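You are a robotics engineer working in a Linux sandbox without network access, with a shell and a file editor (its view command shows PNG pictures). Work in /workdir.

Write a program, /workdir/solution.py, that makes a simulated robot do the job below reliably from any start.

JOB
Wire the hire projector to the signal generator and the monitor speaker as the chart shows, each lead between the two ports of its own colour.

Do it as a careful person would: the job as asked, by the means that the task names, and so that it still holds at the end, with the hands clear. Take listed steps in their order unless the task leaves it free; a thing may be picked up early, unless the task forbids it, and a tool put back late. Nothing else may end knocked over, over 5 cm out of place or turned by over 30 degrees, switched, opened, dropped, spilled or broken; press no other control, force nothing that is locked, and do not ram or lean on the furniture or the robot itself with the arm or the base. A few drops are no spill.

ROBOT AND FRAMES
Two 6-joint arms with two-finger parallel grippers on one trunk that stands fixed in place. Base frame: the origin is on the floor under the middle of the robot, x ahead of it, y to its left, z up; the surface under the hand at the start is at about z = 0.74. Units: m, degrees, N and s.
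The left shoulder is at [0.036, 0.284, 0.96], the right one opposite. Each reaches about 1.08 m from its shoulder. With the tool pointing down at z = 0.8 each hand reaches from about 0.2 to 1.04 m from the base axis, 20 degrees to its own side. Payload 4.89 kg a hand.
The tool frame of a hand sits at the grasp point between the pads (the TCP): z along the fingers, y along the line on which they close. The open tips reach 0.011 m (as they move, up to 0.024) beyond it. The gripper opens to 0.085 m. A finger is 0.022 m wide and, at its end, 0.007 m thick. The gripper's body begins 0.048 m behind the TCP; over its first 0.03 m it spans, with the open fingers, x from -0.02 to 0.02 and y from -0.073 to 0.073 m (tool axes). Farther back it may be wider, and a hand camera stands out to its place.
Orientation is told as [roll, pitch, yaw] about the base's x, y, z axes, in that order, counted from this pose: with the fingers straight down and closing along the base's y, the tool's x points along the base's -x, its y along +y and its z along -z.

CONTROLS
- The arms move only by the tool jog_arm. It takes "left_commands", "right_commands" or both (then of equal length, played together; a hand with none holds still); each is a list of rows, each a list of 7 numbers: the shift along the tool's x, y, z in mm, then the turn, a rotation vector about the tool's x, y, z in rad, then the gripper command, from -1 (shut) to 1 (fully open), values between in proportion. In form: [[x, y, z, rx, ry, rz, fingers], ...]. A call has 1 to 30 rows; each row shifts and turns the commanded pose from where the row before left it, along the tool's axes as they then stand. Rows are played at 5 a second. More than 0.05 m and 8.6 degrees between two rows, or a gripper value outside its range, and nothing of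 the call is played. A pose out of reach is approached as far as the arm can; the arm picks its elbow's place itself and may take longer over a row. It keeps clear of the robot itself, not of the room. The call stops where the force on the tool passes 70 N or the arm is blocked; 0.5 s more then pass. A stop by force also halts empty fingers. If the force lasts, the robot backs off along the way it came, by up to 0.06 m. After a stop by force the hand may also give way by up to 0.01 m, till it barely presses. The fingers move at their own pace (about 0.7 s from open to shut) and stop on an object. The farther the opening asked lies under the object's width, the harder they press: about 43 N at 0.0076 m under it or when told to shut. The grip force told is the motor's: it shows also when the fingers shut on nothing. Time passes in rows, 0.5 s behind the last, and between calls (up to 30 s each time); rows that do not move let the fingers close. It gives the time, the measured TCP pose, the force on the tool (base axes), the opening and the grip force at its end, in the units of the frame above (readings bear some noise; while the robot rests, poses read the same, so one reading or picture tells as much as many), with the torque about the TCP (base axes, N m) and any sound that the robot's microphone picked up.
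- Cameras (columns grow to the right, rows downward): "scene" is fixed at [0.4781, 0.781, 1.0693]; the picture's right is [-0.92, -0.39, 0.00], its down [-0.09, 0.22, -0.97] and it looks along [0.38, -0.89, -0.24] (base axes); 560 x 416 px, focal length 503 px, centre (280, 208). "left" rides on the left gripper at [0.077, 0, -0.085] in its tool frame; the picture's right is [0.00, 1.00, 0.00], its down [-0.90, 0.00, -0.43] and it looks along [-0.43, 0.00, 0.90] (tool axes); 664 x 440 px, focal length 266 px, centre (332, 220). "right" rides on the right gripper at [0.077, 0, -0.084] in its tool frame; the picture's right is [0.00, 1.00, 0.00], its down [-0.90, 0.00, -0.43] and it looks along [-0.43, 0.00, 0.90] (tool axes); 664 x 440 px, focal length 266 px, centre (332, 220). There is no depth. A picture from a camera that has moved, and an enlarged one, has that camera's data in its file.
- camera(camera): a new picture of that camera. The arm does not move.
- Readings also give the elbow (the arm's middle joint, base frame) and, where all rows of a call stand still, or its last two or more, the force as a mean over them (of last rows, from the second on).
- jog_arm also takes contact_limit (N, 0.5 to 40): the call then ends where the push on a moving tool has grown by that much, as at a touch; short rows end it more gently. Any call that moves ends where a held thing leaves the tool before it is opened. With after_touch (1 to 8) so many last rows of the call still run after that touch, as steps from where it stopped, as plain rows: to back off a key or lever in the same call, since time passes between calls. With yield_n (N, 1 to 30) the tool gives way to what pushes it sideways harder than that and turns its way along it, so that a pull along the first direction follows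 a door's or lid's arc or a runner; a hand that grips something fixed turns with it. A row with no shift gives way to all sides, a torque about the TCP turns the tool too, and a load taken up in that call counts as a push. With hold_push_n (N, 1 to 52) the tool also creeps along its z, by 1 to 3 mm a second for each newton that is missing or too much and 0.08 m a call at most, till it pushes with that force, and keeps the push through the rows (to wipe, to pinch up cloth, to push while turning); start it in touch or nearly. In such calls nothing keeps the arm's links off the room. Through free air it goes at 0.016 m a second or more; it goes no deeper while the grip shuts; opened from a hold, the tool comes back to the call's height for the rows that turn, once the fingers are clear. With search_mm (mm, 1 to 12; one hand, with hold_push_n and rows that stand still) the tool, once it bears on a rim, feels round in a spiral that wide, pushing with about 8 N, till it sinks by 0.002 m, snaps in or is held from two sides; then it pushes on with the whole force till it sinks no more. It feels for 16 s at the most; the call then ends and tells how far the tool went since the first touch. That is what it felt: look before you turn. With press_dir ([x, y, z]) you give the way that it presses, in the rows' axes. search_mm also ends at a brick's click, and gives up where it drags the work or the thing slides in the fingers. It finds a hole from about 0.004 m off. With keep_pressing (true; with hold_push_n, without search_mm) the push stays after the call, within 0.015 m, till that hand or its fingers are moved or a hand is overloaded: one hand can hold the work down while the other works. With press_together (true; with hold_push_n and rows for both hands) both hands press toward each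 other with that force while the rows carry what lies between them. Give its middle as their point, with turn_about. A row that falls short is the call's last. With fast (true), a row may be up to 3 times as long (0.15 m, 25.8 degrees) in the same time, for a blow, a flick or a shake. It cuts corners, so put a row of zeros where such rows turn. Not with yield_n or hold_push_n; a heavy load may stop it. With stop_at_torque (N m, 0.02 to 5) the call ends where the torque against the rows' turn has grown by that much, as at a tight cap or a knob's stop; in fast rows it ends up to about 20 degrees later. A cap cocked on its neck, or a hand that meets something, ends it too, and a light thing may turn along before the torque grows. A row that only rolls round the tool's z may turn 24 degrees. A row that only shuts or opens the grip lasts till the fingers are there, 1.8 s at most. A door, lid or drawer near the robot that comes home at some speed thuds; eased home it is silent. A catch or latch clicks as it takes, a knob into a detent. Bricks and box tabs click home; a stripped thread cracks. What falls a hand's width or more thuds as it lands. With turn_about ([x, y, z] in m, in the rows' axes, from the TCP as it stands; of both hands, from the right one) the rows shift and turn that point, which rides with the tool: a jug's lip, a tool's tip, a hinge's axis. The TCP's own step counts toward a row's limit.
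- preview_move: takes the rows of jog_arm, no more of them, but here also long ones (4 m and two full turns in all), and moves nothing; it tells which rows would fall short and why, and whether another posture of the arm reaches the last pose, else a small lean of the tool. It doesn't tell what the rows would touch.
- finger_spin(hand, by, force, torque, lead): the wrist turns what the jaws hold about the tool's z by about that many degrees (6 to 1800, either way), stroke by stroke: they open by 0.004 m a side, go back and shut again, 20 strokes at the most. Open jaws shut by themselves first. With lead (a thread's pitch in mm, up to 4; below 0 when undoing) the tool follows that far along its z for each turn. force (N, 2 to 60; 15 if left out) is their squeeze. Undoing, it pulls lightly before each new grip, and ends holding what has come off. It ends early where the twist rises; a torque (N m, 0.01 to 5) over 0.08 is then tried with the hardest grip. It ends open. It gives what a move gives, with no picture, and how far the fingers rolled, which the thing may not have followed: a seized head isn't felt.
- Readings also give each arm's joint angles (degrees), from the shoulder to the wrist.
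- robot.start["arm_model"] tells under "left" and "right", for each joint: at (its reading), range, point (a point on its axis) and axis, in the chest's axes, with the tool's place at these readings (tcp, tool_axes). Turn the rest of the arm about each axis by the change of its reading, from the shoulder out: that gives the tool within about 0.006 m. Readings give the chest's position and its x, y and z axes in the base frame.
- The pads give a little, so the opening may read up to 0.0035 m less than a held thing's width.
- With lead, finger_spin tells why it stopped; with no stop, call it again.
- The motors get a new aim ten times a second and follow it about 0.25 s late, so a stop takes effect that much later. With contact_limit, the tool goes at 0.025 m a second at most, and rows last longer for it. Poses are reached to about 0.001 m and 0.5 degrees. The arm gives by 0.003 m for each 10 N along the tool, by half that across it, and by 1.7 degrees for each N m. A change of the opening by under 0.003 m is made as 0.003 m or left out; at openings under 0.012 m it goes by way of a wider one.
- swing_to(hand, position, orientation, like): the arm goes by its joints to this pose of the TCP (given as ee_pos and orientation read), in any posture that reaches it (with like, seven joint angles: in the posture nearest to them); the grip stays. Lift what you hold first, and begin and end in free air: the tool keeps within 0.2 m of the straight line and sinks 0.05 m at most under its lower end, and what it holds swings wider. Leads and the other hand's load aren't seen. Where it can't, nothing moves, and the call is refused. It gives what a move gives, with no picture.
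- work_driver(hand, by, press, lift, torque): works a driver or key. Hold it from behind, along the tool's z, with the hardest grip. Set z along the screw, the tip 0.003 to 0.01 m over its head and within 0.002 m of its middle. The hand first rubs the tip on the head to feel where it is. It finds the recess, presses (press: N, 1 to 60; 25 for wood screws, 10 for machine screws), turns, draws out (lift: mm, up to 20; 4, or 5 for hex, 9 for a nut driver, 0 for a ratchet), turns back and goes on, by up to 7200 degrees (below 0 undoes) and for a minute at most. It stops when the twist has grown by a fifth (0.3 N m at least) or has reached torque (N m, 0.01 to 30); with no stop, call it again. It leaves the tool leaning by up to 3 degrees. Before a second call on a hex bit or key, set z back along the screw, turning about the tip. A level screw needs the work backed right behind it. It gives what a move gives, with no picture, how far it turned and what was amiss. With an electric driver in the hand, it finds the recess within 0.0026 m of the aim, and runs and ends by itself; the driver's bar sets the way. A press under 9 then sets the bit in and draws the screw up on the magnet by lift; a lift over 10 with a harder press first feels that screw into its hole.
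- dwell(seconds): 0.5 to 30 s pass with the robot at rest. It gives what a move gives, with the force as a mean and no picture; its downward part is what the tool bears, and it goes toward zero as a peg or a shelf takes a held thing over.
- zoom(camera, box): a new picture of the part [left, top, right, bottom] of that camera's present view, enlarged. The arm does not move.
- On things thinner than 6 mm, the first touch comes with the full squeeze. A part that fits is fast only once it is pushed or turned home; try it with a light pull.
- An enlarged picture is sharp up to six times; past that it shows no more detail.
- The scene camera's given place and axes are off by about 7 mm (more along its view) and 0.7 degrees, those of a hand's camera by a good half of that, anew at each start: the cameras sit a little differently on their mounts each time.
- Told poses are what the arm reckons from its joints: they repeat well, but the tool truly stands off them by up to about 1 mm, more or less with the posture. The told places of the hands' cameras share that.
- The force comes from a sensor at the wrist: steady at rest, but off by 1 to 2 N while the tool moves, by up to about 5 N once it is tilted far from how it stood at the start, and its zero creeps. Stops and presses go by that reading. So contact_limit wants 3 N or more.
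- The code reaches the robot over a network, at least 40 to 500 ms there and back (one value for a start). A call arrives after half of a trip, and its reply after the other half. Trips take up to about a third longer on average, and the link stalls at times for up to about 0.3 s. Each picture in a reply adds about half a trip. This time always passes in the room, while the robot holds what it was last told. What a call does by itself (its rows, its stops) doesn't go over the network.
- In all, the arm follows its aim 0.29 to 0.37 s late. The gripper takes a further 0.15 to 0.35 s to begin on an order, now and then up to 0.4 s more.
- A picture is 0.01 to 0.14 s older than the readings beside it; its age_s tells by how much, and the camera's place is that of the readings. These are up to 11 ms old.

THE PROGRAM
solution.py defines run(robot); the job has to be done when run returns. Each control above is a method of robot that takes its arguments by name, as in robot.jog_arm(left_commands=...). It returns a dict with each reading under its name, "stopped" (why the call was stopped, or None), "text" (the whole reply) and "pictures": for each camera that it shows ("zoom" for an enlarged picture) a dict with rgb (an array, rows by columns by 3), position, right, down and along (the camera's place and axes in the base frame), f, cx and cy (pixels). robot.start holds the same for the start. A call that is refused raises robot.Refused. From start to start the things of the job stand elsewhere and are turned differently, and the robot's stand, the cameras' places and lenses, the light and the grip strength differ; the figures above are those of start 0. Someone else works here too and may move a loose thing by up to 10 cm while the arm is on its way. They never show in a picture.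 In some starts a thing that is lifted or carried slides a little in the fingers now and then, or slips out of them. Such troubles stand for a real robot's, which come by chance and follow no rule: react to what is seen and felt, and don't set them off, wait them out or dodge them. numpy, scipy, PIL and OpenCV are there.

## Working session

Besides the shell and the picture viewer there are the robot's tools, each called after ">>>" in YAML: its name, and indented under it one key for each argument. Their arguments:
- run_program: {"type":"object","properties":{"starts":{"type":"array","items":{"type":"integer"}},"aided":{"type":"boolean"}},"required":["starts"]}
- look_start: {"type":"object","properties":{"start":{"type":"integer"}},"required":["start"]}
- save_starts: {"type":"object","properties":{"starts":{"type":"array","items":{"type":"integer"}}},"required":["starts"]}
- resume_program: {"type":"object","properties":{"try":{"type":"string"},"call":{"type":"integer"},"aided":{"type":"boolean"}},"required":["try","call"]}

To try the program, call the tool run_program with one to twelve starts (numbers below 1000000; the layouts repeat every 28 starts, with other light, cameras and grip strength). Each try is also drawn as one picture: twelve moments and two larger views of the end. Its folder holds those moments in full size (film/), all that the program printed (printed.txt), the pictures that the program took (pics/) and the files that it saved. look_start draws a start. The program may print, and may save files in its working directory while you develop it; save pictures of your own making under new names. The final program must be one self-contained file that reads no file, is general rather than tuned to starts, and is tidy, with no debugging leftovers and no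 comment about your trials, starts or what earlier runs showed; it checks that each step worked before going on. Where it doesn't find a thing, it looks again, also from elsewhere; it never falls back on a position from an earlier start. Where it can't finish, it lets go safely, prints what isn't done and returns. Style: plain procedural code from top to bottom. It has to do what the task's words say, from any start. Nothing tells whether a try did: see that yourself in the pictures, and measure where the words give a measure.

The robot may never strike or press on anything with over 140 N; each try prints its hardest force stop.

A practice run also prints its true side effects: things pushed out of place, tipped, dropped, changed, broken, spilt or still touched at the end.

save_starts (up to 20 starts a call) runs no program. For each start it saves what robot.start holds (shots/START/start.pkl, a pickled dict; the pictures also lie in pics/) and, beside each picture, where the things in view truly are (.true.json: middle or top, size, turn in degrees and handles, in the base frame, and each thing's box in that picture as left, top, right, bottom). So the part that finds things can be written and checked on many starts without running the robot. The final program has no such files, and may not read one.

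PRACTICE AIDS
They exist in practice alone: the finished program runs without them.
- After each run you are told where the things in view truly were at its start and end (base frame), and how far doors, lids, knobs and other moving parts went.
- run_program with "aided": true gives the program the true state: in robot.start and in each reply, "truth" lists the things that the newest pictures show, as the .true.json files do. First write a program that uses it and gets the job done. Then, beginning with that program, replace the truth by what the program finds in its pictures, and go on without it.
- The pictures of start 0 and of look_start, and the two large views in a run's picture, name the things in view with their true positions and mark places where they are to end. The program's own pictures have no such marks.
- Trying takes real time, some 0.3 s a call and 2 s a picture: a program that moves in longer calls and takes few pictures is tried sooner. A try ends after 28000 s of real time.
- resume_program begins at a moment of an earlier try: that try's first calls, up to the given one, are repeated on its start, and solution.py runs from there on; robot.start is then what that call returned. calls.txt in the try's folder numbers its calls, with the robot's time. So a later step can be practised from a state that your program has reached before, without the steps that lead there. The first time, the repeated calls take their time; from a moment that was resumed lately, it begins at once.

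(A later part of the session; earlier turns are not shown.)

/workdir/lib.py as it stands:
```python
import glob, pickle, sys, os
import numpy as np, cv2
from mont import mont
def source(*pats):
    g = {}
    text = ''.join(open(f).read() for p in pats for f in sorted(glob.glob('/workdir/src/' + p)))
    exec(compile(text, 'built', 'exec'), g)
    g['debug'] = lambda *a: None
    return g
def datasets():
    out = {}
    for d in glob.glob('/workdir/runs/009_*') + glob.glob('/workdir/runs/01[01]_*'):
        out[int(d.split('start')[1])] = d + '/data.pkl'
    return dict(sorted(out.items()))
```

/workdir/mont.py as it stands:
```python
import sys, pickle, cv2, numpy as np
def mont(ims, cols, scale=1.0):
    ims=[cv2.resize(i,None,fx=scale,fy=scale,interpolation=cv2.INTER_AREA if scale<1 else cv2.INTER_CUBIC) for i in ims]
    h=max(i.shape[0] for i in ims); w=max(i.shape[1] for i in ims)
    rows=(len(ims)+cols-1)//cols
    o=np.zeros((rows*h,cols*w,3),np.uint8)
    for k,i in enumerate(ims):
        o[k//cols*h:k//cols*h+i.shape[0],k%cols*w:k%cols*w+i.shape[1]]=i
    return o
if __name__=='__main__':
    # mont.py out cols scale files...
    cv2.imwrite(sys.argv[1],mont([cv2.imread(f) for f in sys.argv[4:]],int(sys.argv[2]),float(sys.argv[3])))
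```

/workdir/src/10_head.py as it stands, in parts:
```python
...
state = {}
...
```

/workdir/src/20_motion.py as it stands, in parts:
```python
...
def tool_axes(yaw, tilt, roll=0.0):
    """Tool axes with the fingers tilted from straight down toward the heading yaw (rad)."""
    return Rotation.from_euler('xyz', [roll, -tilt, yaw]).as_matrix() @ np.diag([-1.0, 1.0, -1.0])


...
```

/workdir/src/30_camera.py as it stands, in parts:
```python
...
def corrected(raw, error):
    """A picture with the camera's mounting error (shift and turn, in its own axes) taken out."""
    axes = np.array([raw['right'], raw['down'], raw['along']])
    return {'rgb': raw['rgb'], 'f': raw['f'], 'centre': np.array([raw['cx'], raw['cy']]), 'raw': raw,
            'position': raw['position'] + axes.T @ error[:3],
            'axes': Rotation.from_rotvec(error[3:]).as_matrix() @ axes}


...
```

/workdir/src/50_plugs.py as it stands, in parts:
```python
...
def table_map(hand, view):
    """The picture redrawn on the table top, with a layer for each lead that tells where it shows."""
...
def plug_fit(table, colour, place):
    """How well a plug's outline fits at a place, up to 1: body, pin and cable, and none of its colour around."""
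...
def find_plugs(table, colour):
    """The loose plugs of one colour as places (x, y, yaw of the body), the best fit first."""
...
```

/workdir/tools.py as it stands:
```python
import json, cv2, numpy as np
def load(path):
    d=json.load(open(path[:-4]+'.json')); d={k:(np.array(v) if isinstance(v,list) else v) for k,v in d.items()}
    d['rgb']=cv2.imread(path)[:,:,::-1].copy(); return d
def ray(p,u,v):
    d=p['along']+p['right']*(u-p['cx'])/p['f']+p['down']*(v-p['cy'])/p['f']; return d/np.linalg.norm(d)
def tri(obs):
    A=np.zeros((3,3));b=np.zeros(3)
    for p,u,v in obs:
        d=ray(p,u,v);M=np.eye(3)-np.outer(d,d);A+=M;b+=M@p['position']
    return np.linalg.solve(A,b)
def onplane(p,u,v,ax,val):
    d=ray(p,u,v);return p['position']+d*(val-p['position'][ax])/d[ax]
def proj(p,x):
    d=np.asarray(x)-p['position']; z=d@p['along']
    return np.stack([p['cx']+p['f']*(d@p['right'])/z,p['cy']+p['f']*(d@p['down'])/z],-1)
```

```bash
cd /workdir; for s in 28 44 43; do echo == $s; grep -e push -e pull -e limit -e start runs/013_start$s/log.txt | cut -c1-520; done
```

```text
== 28
[68] start [-14.3466  -0.1614   0.1   ] [ 0.7  0.6 -1.4]
[124] push -13.2:-1 -13.2:-1 -11.8:-0 -11.1:-0 -10.5:-0 -9.9:-0 -9.3:-0 -8.5:-0 -7.0:-0 -7.0:-1 -6.3:0 -5.8:3 -5.8:4 -5.8:4 -5.0:6 -4.5:7 -4.5:7 -4.0:9 -3.7:12 -3.6:12 -2.6:13 -2.6:13 -1.7:16 -1.7:16 1.1:9*['heard: snap'] 1.4:11 2.4:10 2.4:14 2.4:14 2.5:19 2.5:18 3.3:21 3.3:20 3.3:26 3.3:29 3.3:29 3.5:33 3.5:33 4.1:36 4.5:36 4.9:37 5.2:38 5.2:38 5.8:39 6.9:39 7.7:40 7.7:42 7.7:44 7.7:47 7.8:49 F [-49.1   6.1   3.6] [  0.2 -12.4  -0.1] None
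[126] pull 7.8:49 F [-48.9   5.9   3.5] [  0.2 -12.4  -0.1] None
[128] start [-17.3466  -1.4614   2.7   ] [ 1.1  0.6 -1.6]
[185] push -16.7:-1 -15.1:-0 -15.1:-0 -13.6:-1 -13.7:-0 -12.9:-1 -11.7:-1 -11.7:-0 -10.2:-1 -10.2:-1 -9.0:-0 -9.0:-0 -8.7:2 -8.7:5 -8.6:7 -8.6:10 -8.5:12 -7.0:12 -7.0:13 -7.0:15 -5.7:15 -5.7:14 -4.1:14 -4.1:14 -4.1:17 -2.8:15 -2.8:17 -2.3:21 -2.3:21 -2.3:22 -2.2:27 -2.2:27 -2.1:31 -2.1:34 -2.0:36 -1.8:37 -1.7:38 -0.7:37 -0.6:38 1.1:38 1.1:37 2.4:37 2.6:37 4.2:37 4.3:37 6.3:34 6.3:34 7.3:35 7.4:34 7.4:38 F [-37.7   3.2  -0.9] [  0.1 -13.2   0. ] None
[229] pull 7.4:38 7.3:33 7.3:34 7.3:31 7.2:27 7.2:27 7.1:22 7.1:22 7.1:20 7.0:18 7.0:15 6.9:11 6.9:11 6.7:7 6.7:6 6.6:4 6.4:0 6.4:-0 5.1:-1 5.2:-1 3.9:-1 3.0:-0 3.0:-1 1.7:-1 1.7:-1 0.5:-1 0.5:-1 -1.1:-1 -2.0:-1 -2.0:-1 -3.5:-1 -3.5:-1 -4.6:-1 -5.6:-1 -5.5:-1 -6.9:-1 -6.9:-1 -8.3:-1 -9.1:-1 F [ 0.9  0.8 -1.7] [ -0.1 -15.4   0. ] None
[237] limit 10 [ 6.3534 -0.2614 -0.8   ] [ 0.   0.8 -1.9] [ -0.1 -15.4   0. ] [] stopped in row 24 (left hand): the force on the tool changed by as much as was asked; the commanded pose now lies on the row's line, as far along as the tool got
[240] limit 25 [ 6.6534 -0.4614 -1.8   ] [-0.1  0.6 -1.7] [ -0.1 -14.7   0. ] [] stopped in row 10 (left hand): the force on the tool changed by as much as was asked; the commanded pose now lies on the row's line, as far along as the tool got
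[244] limit 40 [ 7.4534 -0.1614 -1.1   ] [-3.3  0.2 -0.4] [  0.1 -12.9   0. ] [] stopped in row 14 (left hand): the force on the tool changed by as much as was asked; the commanded pose now lies on the row's line, as far along as the tool got
[264] start [-16.3371  -0.0614   0.6   ] [ 0.4  0.6 -1.7]
[290] push -16.3:-1 -14.8:-0 -14.8:-1 -13.9:2 -13.8:2 -13.7:5 -13.6:7 -13.5:12 -13.5:12 -13.2:14 -12.9:16 -13.1:17 -13.0:17 -12.9:18 -12.6:21 -12.6:21 -11.8:23 -11.5:25 -11.5:25 -9.8:24 -9.2:25 -8.4:25 -0.4:-0 F [ 0.3  0.8 -0.9] [ -0.1 -14.9   0.1] stopped in row 1 (left hand): the held thing left the tool; the commanded pose is now the measured one
[304] pull -0.5:-0 -2.1:-1 -2.9:-1 -2.8:-1 -4.4:-1 -4.3:-1 -5.8:-1 -6.6:-1 -7.0:-1 -8.0:-1 -8.0:-1 -9.3:-1 F [ 1.   0.9 -1.6] [ -0.1 -14.9   0.1] None
[307] start [-16.4371  -0.7614   0.1   ] [ 0.8  0.9 -1.6]
[363] push -15.9:-1 -15.2:-1 -14.3:-1 -14.3:-0 -13.0:-1 -13.0:-1 -11.6:-0 -10.8:-0 -10.8:-0 -9.4:-1 -9.4:-1 -7.9:-1 -7.0:-1 -6.5:-0 -5.7:-0 -5.7:-1 -4.4:-0 -3.5:-0 -2.8:-0 -2.1:-0 -1.6:-1 -0.8:-0 0.7:-0 0.8:-0 1.3:-0 1.9:-0 2.9:-0 4.2:-0 4.2:-0 5.7:-1 5.7:-1 6.5:-0 6.8:1 6.7:3 6.8:7 6.8:6 6.8:11 6.9:14 6.9:16 7.0:18 7.0:18 7.1:23 7.1:23 7.1:27 7.2:28 7.2:30 7.3:36 7.3:36 7.3:40 7.3:40 F [-39.9   3.4   7.3] [  0.3 -13.2  -0.1] None
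[408] pull 7.3:40 7.3:36 7.3:36 7.2:33 7.2:31 7.1:28 7.1:23 7.1:23 7.0:21 7.0:19 6.9:16 6.9:14 6.9:11 6.8:6 6.8:7 6.7:4 6.7:3 6.6:-0 6.0:-1 5.4:-0 3.9:-1 4.0:-1 3.1:-1 2.6:-1 1.9:-1 0.5:-1 0.5:-1 -1.3:-1 -1.3:-1 -2.0:-1 -2.6:-1 -3.4:-1 -4.9:-1 -4.9:-1 -5.7:-1 -6.1:-1 -6.9:-1 -7.5:-0 -8.2:-1 -9.6:-1 F [ 0.9  0.9 -1.4] [  0.2 -15.2   0. ] None
[417] limit 10 [ 6.6629  0.3386 -1.1   ] [ 0.3  0.4 -1.3] [  0.3 -14.7   0. ] [] stopped in row 30 (left hand): the force on the tool changed by as much as was asked; the commanded pose now lies on the row's line, as far along as the tool got
[420] limit 25 [ 6.6629  0.2386 -0.9   ] [-1.5  1.1  0. ] [  0.1 -14.9   0. ] [] stopped in row 10 (left hand): the force on the tool changed by as much as was asked; the commanded pose now lies on the row's line, as far along as the tool got
[424] limit 40 [ 7.2629  0.5386 -1.    ] [-3.6  0.1  1.4] [  0.  -13.2   0. ] [] stopped in row 14 (left hand): the force on the tool changed by as much as was asked; the commanded pose now lies on the row's line, as far along as the tool got
== 44
[56] start [-14.7708  -0.7176  -0.5   ] [-0.1 -0.4 -0.2]
[104] push -13.9:-0 -13.9:-0 -12.1:0 -11.4:-0 -11.5:-0 -10.0:0 -10.0:-0 -9.3:-0 -7.9:-1 -7.9:-0 -6.7:0 -6.7:1 -5.6:3 -5.3:5 -4.7:8 -4.7:8 -4.4:8 -4.2:11 -4.1:13 -4.0:14 -3.1:14 -3.1:14 -2.7:16 -2.6:17 -1.7:19 -1.2:21 -1.2:21 2.6:12*['heard: snap'] 3.7:11 3.7:14 3.8:16 3.8:16 3.8:21 4.1:24 4.3:24 5.2:24 6.3:24 6.3:23 7.3:24 10.8:15 10.8:14 10.8:19 10.9:22 10.9:22 10.9:26 10.9:28 11.0:28 11.1:33 11.1:33 13.2:32 F [-32.2   3.6   2.9] [  0.2 -13.5   0.5] None
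[148] pull 13.2:30 13.2:27 13.1:22 13.1:22 13.0:19 13.0:16 13.0:14 12.8:9 12.8:10 12.8:7 12.7:6 12.7:3 12.7:0 12.6:-2 12.6:-5 12.5:-5 12.4:-10 12.4:-10 11.6:-13 11.6:-13 9.6:-12 9.6:-13 8.0:-11 7.6:-10 7.5:-13 7.5:-13 5.4:-10 5.3:-13 5.3:-13 2.6:-11 2.6:-10 2.3:-12 1.2:-12 1.2:-12 -0.8:-12 -0.8:-11 -0.9:-13 -3.0:-12 -3.1:-12 -3.2:-13 -4.8:-11 -5.3:-12 -5.6:-13 -6.1:-14 -6.9:-13 F [12.7  2.  -7.1] [  0.2 -15.4   0.9] None
[149] start [-14.1708  -0.3176   0.6   ] [ 0.4 -0.5 -0.4]
[197] push -14.3:-0 -13.1:1 -13.1:0 -13.0:5 -13.0:7 -13.0:7 -12.9:11 -12.9:14 -12.8:16 -11.6:15 -11.6:15 -10.3:14 -10.2:16 -8.0:12 -8.0:11 -7.9:16 -4.2:4 -4.2:6 -4.1:10 -3.8:12 -3.8:11 -2.7:13 -2.7:12 -1.4:13 -1.4:13 -0.1:13 0.0:16 1.7:13 1.7:16 1.7:16 3.3:16 4.4:14 4.5:15 5.7:14 5.7:14 7.3:14 7.3:14 8.2:16 8.2:18 8.2:18 10.8:12 12.2:11*['heard: snap'] 12.3:13 12.3:15 12.4:18 12.4:18 12.5:23 12.5:26 12.5:26 12.6:31 F [-31.3  -1.5   2.8] [  0.1 -13.6   0.5] None
[241] pull 12.6:26 12.6:26 12.6:23 12.6:18 12.6:18 12.6:15 12.6:12 12.5:10 12.4:8 12.4:6 12.3:4 12.3:4 12.2:-1 12.1:-4 12.1:-6 12.0:-8 12.0:-8 11.1:-11 11.0:-12 9.6:-12 9.6:-11 9.1:-12 8.5:-12 7.4:-12 7.4:-12 6.0:-13 5.5:-13 5.0:-13 4.2:-12 3.3:-13 2.4:-13 1.4:-13 1.4:-13 0.5:-12 -0.1:-12 -0.5:-12 -1.7:-12 -2.3:-13 -2.8:-12 -3.6:-12 -5.2:-12 -5.7:-13 -5.7:-13 -7.0:-12 -7.5:-13 F [13.4  1.8 -5.2] [  0.3 -15.5   0.4] None
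[245] limit 10 [-14.4708  -1.9176  -1.8   ] [ 2.6 -2.2 -1.8] [ -0.2 -13.9   0.2] [] stopped in row 7 (left hand): the force on the tool changed by as much as was asked; the commanded pose now lies on the row's line, as far along as the tool got
[253] limit 25 [13.6292  0.1824 -1.7   ] [-20.7  -4.3  -0.4] [ -0.1 -13.8   0.6] [] None
[255] limit 40 [15.0292  1.6824 -2.    ] [-38.6   0.   -0.1] [  0.4 -13.6   0.3] [] None
[273] start [-17.1049   0.3846   0.5   ] [ 0.2  0.1 -0.8]
[322] push -16.0:-0 -15.6:-0 -14.8:-0 -14.7:0 -13.4:0 -12.7:-0 -12.0:-0 -11.1:-0 -9.8:-0 -9.9:-0 -8.9:-0 -8.6:0 -7.6:-0 -6.2:-0 -6.2:0 -5.4:0 -4.0:-0 -4.0:-0 -3.2:-0 -2.9:0 -2.8:3 -1.0:1 -0.8:1 0.4:2 0.9:3 0.9:3 1.2:4 2.1:4 2.1:4 3.6:4 3.6:4 4.5:4 4.7:9 4.7:9 5.7:10 5.8:12 6.1:13 6.6:14 6.9:15 7.0:16 7.8:17 8.3:18 10.0:13 11.2:13*['heard: snap'] 11.8:14 11.8:16 11.8:16 12.0:20 12.5:22 12.6:22 F [-21.5   2.6   0.3] [  0.1 -14.    0.4] None
[361] pull 12.7:22 12.7:16 12.7:16 12.7:13 12.6:11 12.6:8 12.6:8 12.5:4 12.4:1 12.4:1 12.3:-4 12.2:-7 12.2:-9 11.6:-11 11.5:-10 10.9:-10 10.8:-12 9.5:-11 9.5:-12 9.1:-14 7.9:-14 7.8:-13 6.4:-13 3.4:-5 2.6:-4 2.0:-4 1.8:-4 -0.8:-0*['heard: pop'] -0.8:-0 -1.9:-0 -3.7:-0 -3.4:-0 -4.1:-1 -5.5:-1 -5.4:-0 -6.7:-1 -6.7:-1 -7.8:-1 -8.8:-1 -8.8:-1 -10.4:-0 F [ 0.5  0.  -0.1] [ -0.1 -15.2   0.5] None
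[363] start [-17.5049   0.0846   0.    ] [ 0.2  0.  -0.3]
[411] push -16.5:-0 -15.2:-0 -15.2:-0 -13.7:-0 -13.7:-0 -12.8:-0 -11.4:0 -11.4:0 -10.1:0 -10.0:0 -9.3:0 -8.1:-0 -8.0:-0 -6.6:0 -6.6:0 -5.6:-0 -4.3:-0 -4.3:0 -3.0:0 -3.0:0 -2.2:0 -1.0:2 -0.7:2 -0.6:3 0.4:5 0.4:4 0.9:6 2.1:4 3.3:4 3.3:4 3.5:8 4.1:10 4.1:9 4.4:11 4.9:13 5.1:14 5.2:15 6.1:16 6.2:16 7.0:17 9.5:14 9.5:13 10.7:13*['heard: snap'] 11.0:15 11.0:18 12.0:17 12.0:17 12.2:21 13.2:19 13.2:21 F [-20.6   2.2   1.3] [  0.2 -13.5   0.4] None
[448] pull 13.2:18 13.2:18 13.1:13 13.1:13 13.1:9 13.0:7 13.0:6 12.9:2 12.9:3 12.8:-1 12.5:-6 12.5:-5 12.5:-9 12.4:-10 11.7:-11 11.6:-12 10.6:-12 9.9:-12 9.8:-11 8.8:-12 7.7:-13 7.2:-12 7.2:-12 5.6:-13 2.2:-5 2.1:-5 0.9:-5 0.7:-5 -1.4:-1*['heard: pop'] -1.8:-1 -3.5:0 -3.5:0 -4.2:-0 -5.7:-1 -5.6:-1 -7.0:-0 -7.0:-0 -7.9:-0 -9.2:-0 F [ 0.2  0.3 -0.4] [  0.  -14.6   0.5] None
[456] limit 10 [ 4.1951 -0.2154 -0.7   ] [-1.6  0.5  0.1] [ -0.1 -14.7   0.6] [] stopped in row 27 (left hand): the force on the tool changed by as much as was asked; the commanded pose now lies on the row's line, as far along as the tool got
[460] limit 25 [12.9951  1.6846 -1.3   ] [-21.3   4.2   1.5] [  0.1 -13.9   0.2] ['heard: snap'] None
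[463] limit 40 [16.8951  1.5846 -1.5   ] [-31.8   8.7   0.5] [  0.3 -14.3   0.3] [] None
== 43
[73] start [-14.5141  -0.1516   0.6   ] [-0.4  0.3  1.1]
[134] push -13.4:0 -12.2:1 -11.6:0 -10.7:0 -10.6:0 -9.8:0 -8.7:1 -8.7:1 -7.6:3 -7.3:4 -6.9:6 -6.5:7 -6.3:8 -6.0:10 -6.0:10 -5.0:10 -4.8:13 -4.8:13 -3.9:14 -3.8:18 -3.8:18 -3.3:19 -3.3:21 -0.5:14 0.3:15*['heard: snap'] 0.6:16 1.3:17 1.3:17 1.4:21 1.4:24 1.4:28 1.4:28 1.5:31 1.6:34 1.6:34 1.8:37 2.4:38 2.9:38 3.6:38 3.8:38 4.6:38 5.4:40 5.4:40 6.4:40 7.5:39 7.5:40 7.5:44 7.6:47 F [-47.3   3.2   2.8] [  0.4 -12.6  -0.1] None
[191] pull 7.6:44 7.6:44 7.5:41 7.5:36 7.5:36 7.4:32 7.4:29 7.3:26 7.3:26 7.3:23 7.2:20 7.2:20 7.1:16 7.0:13 7.0:14 7.0:10 6.6:7 6.6:8 6.5:4 6.4:0 6.4:-0 6.3:-3 6.2:-7 5.8:-8 5.8:-7 5.0:-8 4.4:-10 4.4:-9 3.5:-9 2.9:-9 2.5:-10 1.4:-10 0.7:-10 0.2:-11 -1.2:-10 -1.7:-10 -2.4:-10 -3.1:-10 -3.6:-10 -4.0:-11 -5.1:-10 -5.7:-11 -7.1:-10 -7.6:-10 -8.0:-11 F [10.8  2.3 -7.4] [  0.3 -15.2  -0.1] None
[193] start [-15.4141  -0.4516  -1.7   ] [  5.7   2.6 -13.4]
[256] push -15.4:-6 -15.0:-1 -14.9:1 -14.5:4 -14.4:4 -13.7:5 -13.7:6 -13.3:8 -13.2:7 -12.5:9 -12.1:10 -11.7:10 -9.9:9 -9.9:9 -9.5:10 -8.0:10 -7.9:10 -6.4:10 -6.4:9 -6.0:10 -4.3:10 -3.8:10 -3.4:9 -1.8:10 -1.8:10 -0.8:10 -0.0:10 0.8:10 1.3:9 1.8:10 1.8:10 3.4:9 3.9:9 4.5:10 4.5:11 5.2:13 5.3:16 6.0:16 6.1:16 6.1:20 7.1:20 7.2:23 7.2:22 7.3:26 7.3:29 7.4:29 7.4:32 7.4:36 7.4:40 7.5:41 F [-40.7   6.1  -6.7] [  0.1 -12.6   0. ] None
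[309] pull 7.5:41 7.5:36 7.4:33 7.4:33 7.4:29 7.3:26 7.2:23 7.2:23 7.2:20 7.1:16 7.1:16 7.1:13 7.0:10 7.0:10 6.9:6 6.9:4 6.9:4 7.0:1 6.9:-2 6.6:-5 6.5:-5 5.7:-5 4.9:-6 4.9:-6 3.2:-5 3.1:-7 3.1:-7 1.4:-6 1.3:-8 -0.0:-6 -1.3:-6 -1.9:-5 -2.0:-6 -2.5:-6 -3.4:-6 -3.5:-7 -4.9:-6 -5.5:-6 -6.4:-7 -6.9:-6 -8.4:-5 -9.3:-6 F [  6.2   2.3 -12.8] [  0.  -14.8  -0.3] None
[314] limit 10 [-13.3141  -1.6516  -1.8   ] [-1.1 -0.9 -8.8] [ -0.3 -14.5   0.3] [] stopped in row 7 (left hand): the force on the tool changed by as much as was asked; the commanded pose now lies on the row's line, as far along as the tool got
[321] limit 25 [ 7.1859 -0.3516 -1.1   ] [-4.1  0.1 -2.9] [  0.2 -13.3  -0.1] [] stopped in row 29 (left hand): the force on the tool changed by as much as was asked; the commanded pose now lies on the row's line, as far along as the tool got
[325] limit 40 [ 7.2859 -0.3516 -1.    ] [-7.6  0.1 -1.1] [  0.3 -13.   -0.1] [] stopped in row 13 (left hand): the force on the tool changed by as much as was asked; the commanded pose now lies on the row's line, as far along as the tool got
[347] start [-16.9835  -0.2516   0.1   ] [-0.4  0.5  1.5]
[410] push -17.0:0 -15.8:0 -14.6:1 -13.6:0 -13.6:1 -12.6:1 -11.9:2 -10.9:2 -10.8:1 -10.0:1 -9.5:2 -9.0:3 -8.5:4 -7.5:4 -7.5:4 -6.6:4 -5.7:4 -5.2:6 -4.7:6 -4.3:7 -3.6:9 -3.6:9 -3.1:10 -2.0:11 -2.0:11 -0.6:11 -0.6:11 0.4:10*['heard: snap'] 1.1:11 1.5:13 1.5:13 1.9:17 2.0:18 2.5:20 2.8:21 3.2:22 3.2:22 3.4:24 4.1:25 4.7:26 5.0:27 6.8:26 6.8:25 7.0:27 7.1:32 7.1:32 7.2:35 7.2:39 7.3:41 7.3:41 F [-41.3   2.5   9.5] [ -0.1 -13.    0. ] None
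[461] pull 7.3:41 7.2:40 7.2:36 7.2:36 7.2:32 7.1:29 7.1:25 7.1:24 7.0:21 6.9:18 6.9:18 6.8:15 6.7:12 6.7:12 6.6:8 6.6:5 6.5:6 6.5:2 6.4:-2 6.4:-2 6.3:-5 6.1:-10 6.1:-10 5.6:-11 4.5:-11 3.8:-11 2.5:-10 2.4:-10 0.1:-5 -0.4:-4 -2.0:-4 -3.4:-3 -4.7:-0*['heard: pop'] -4.8:0 -5.8:0 -6.8:0 -6.9:0 -7.9:-0 -9.0:-0 -9.9:-0 F [ 0.3 -0.2  1.1] [ -0.1 -15.1   0.4] None
[463] start [-17.7835   0.6484   0.4   ] [0.6 0.1 1.1]
[527] push -16.6:0 -16.7:0 -15.5:0 -14.5:0 -13.4:0 -13.3:1 -12.4:1 -11.2:0 -11.3:1 -10.4:1 -9.3:1 -8.2:1 -8.1:1 -7.5:1 -6.6:1 -6.5:1 -5.3:2 -4.3:2 -3.8:3 -3.4:4 -3.2:4 -2.0:5 -2.0:5 -1.0:6 -0.2:7 -0.1:9 -0.1:8 -0.1:11 0.1:14 0.2:14 0.4:18 0.4:18 1.1:21 1.1:21 2.3:22 2.5:25 2.5:24 2.8:27 2.8:28 3.2:30 6.9:22 6.9:25 6.9:28 7.0:33 7.0:32 7.1:36 7.1:39 7.1:39 7.2:42 7.2:45 F [-44.6   1.5  19.9] [  0.4 -13.4  -0.1] None
[581] pull 7.2:42 7.2:39 7.2:39 7.1:36 7.1:33 7.1:33 7.1:28 7.0:25 7.0:25 7.0:21 7.0:18 6.9:15 6.9:15 6.8:11 6.7:9 6.7:9 6.6:6 6.6:2 6.6:2 6.5:-0 6.3:-4 6.3:-4 5.3:-5 4.2:-5 4.2:-4 3.3:-5 2.4:-5 0.9:-4 0.8:-4 -0.4:-4 -0.6:-4 -2.1:-3 -2.4:-4 -2.7:-5 -4.3:-4 -4.6:-4 -5.2:-4 -5.5:-4 -6.9:-4 -7.0:-4 -8.3:-4 -8.3:-4 -10.2:-2 F [ 1.8  0.2 10.1] [  0.2 -15.5   0. ] None
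[585] limit 10 [-15.4835   0.5484   4.4   ] [-2.6 -0.8  5. ] [ -0.2 -14.6   0.4] [] stopped in row 5 (left hand): the force on the tool changed by as much as was asked; the commanded pose now lies on the row's line, as far along as the tool got
[588] limit 25 [-9.6835  0.5484  6.7   ] [-1.1  0.   3.3] [ -0.1 -14.7   0.4] [] stopped in row 7 (left hand): the held thing left the tool; the commanded pose is now the measured one
[594] limit 40 [7.2165 0.9484 7.6   ] [-3.5  0.3  4.2] [ -0.1 -13.7   0. ] [] stopped in row 28 (left hand): the force on the tool changed by as much as was asked; the commanded pose now lies on the row's line, as far along as the tool got
```

```bash
cd /workdir; cat > lib2.py <<'EOF'
from lib import *
import tools, re, json
G = source('[1-8]0_*.py'); globals().update(G)
PAL = dict(green=(0, 200, 0), blue=(255, 60, 0), red=(0, 0, 255), black=(255, 0, 255), white=(255, 255, 255), orange=(0, 150, 255))
def draw(T):
    im = sum(T['layers'][c][..., None] * np.array(PAL[c]) for c in PAL) + (1 - T['seen'])[..., None] * 60
    return np.clip(im, 0, 255).astype(np.uint8)[::-1, ::-1].copy()
EOF
cat > t_w.py <<'EOF'
from lib2 import *
ims = []
for s in (44, 28):
    D = pickle.load(open(datasets()[s], 'rb'))
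    fs = sorted(glob.glob('runs/012_start%d/pics/*zoom.png' % s))
    for f in fs[-2:-1] + fs[-3:-2]:
        raw = tools.load(f); h = 'left' if raw['position'][1] > 0 else 'right'
        v = corrected(raw, D[h]['error'])
        state.update(left=D['left'], right=D['right'], seated=set(), panels={**D['left']['panels'], 'speaker': D['right']['panels']['speaker']}, port_z=0.782)
        R = tool_axes(0, 0); state['reply'] = {h + '_ee_pos': v['position'] - R @ D[h]['lens']['position'], h + '_orientation': [0, 0, 0], h + '_finger_gap': 0.02}
        T = table_map(h, v); print(f, v['position'], [(p, plug_fit(T, 'white', p)) for p in find_plugs(T, 'white')])
        ims += [raw['rgb'][::-1, ::-1, ::-1], cv2.resize(draw(T), None, fx=1.3, fy=1.3)]
cv2.imwrite('v/a.png', mont(ims[:8], 4, 0.6))
EOF
python t_w.py; grep scan runs/012_start44/log.txt | sed -n '3,4p' | cut -c1-400
```

```text
runs/012_start44/pics/535_zoom.png [0.72180012 0.19761005 1.06690199] []
runs/012_start44/pics/532_zoom.png [ 0.73771457 -0.09012223  1.06020614] [(array([0.69538261, 0.0264065 , 1.14565286]), np.float32(0.86363506)), (array([ 0.85905304, -0.02123413,  0.10141672]), np.float32(0.6077833))]
runs/012_start28/pics/541_zoom.png [0.71993652 0.19744403 1.07341712] []
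runs/012_start28/pics/538_zoom.png [ 0.74697985 -0.19259007  1.0687571 ] [(array([ 0.69491573, -0.04314682,  1.094278  ]), np.float32(0.8613422)), (array([ 0.85916856, -0.1172231 ,  0.05685987]), np.float32(0.6151157))]
[618] scan {'black': [], 'green': [], 'blue': [], 'red': [], 'white': [[0.695, 0.027, 1.151]], 'orange': [[0.801, -0.34, 0.23], [0.788, -0.282, 0.23]]}
[638] scan {'black': [], 'green': [], 'blue': [], 'red': [], 'white': [[0.696, 0.027, 1.146]], 'orange': [[0.802, -0.34, 0.231], [0.788, -0.282, 0.231]]}
```

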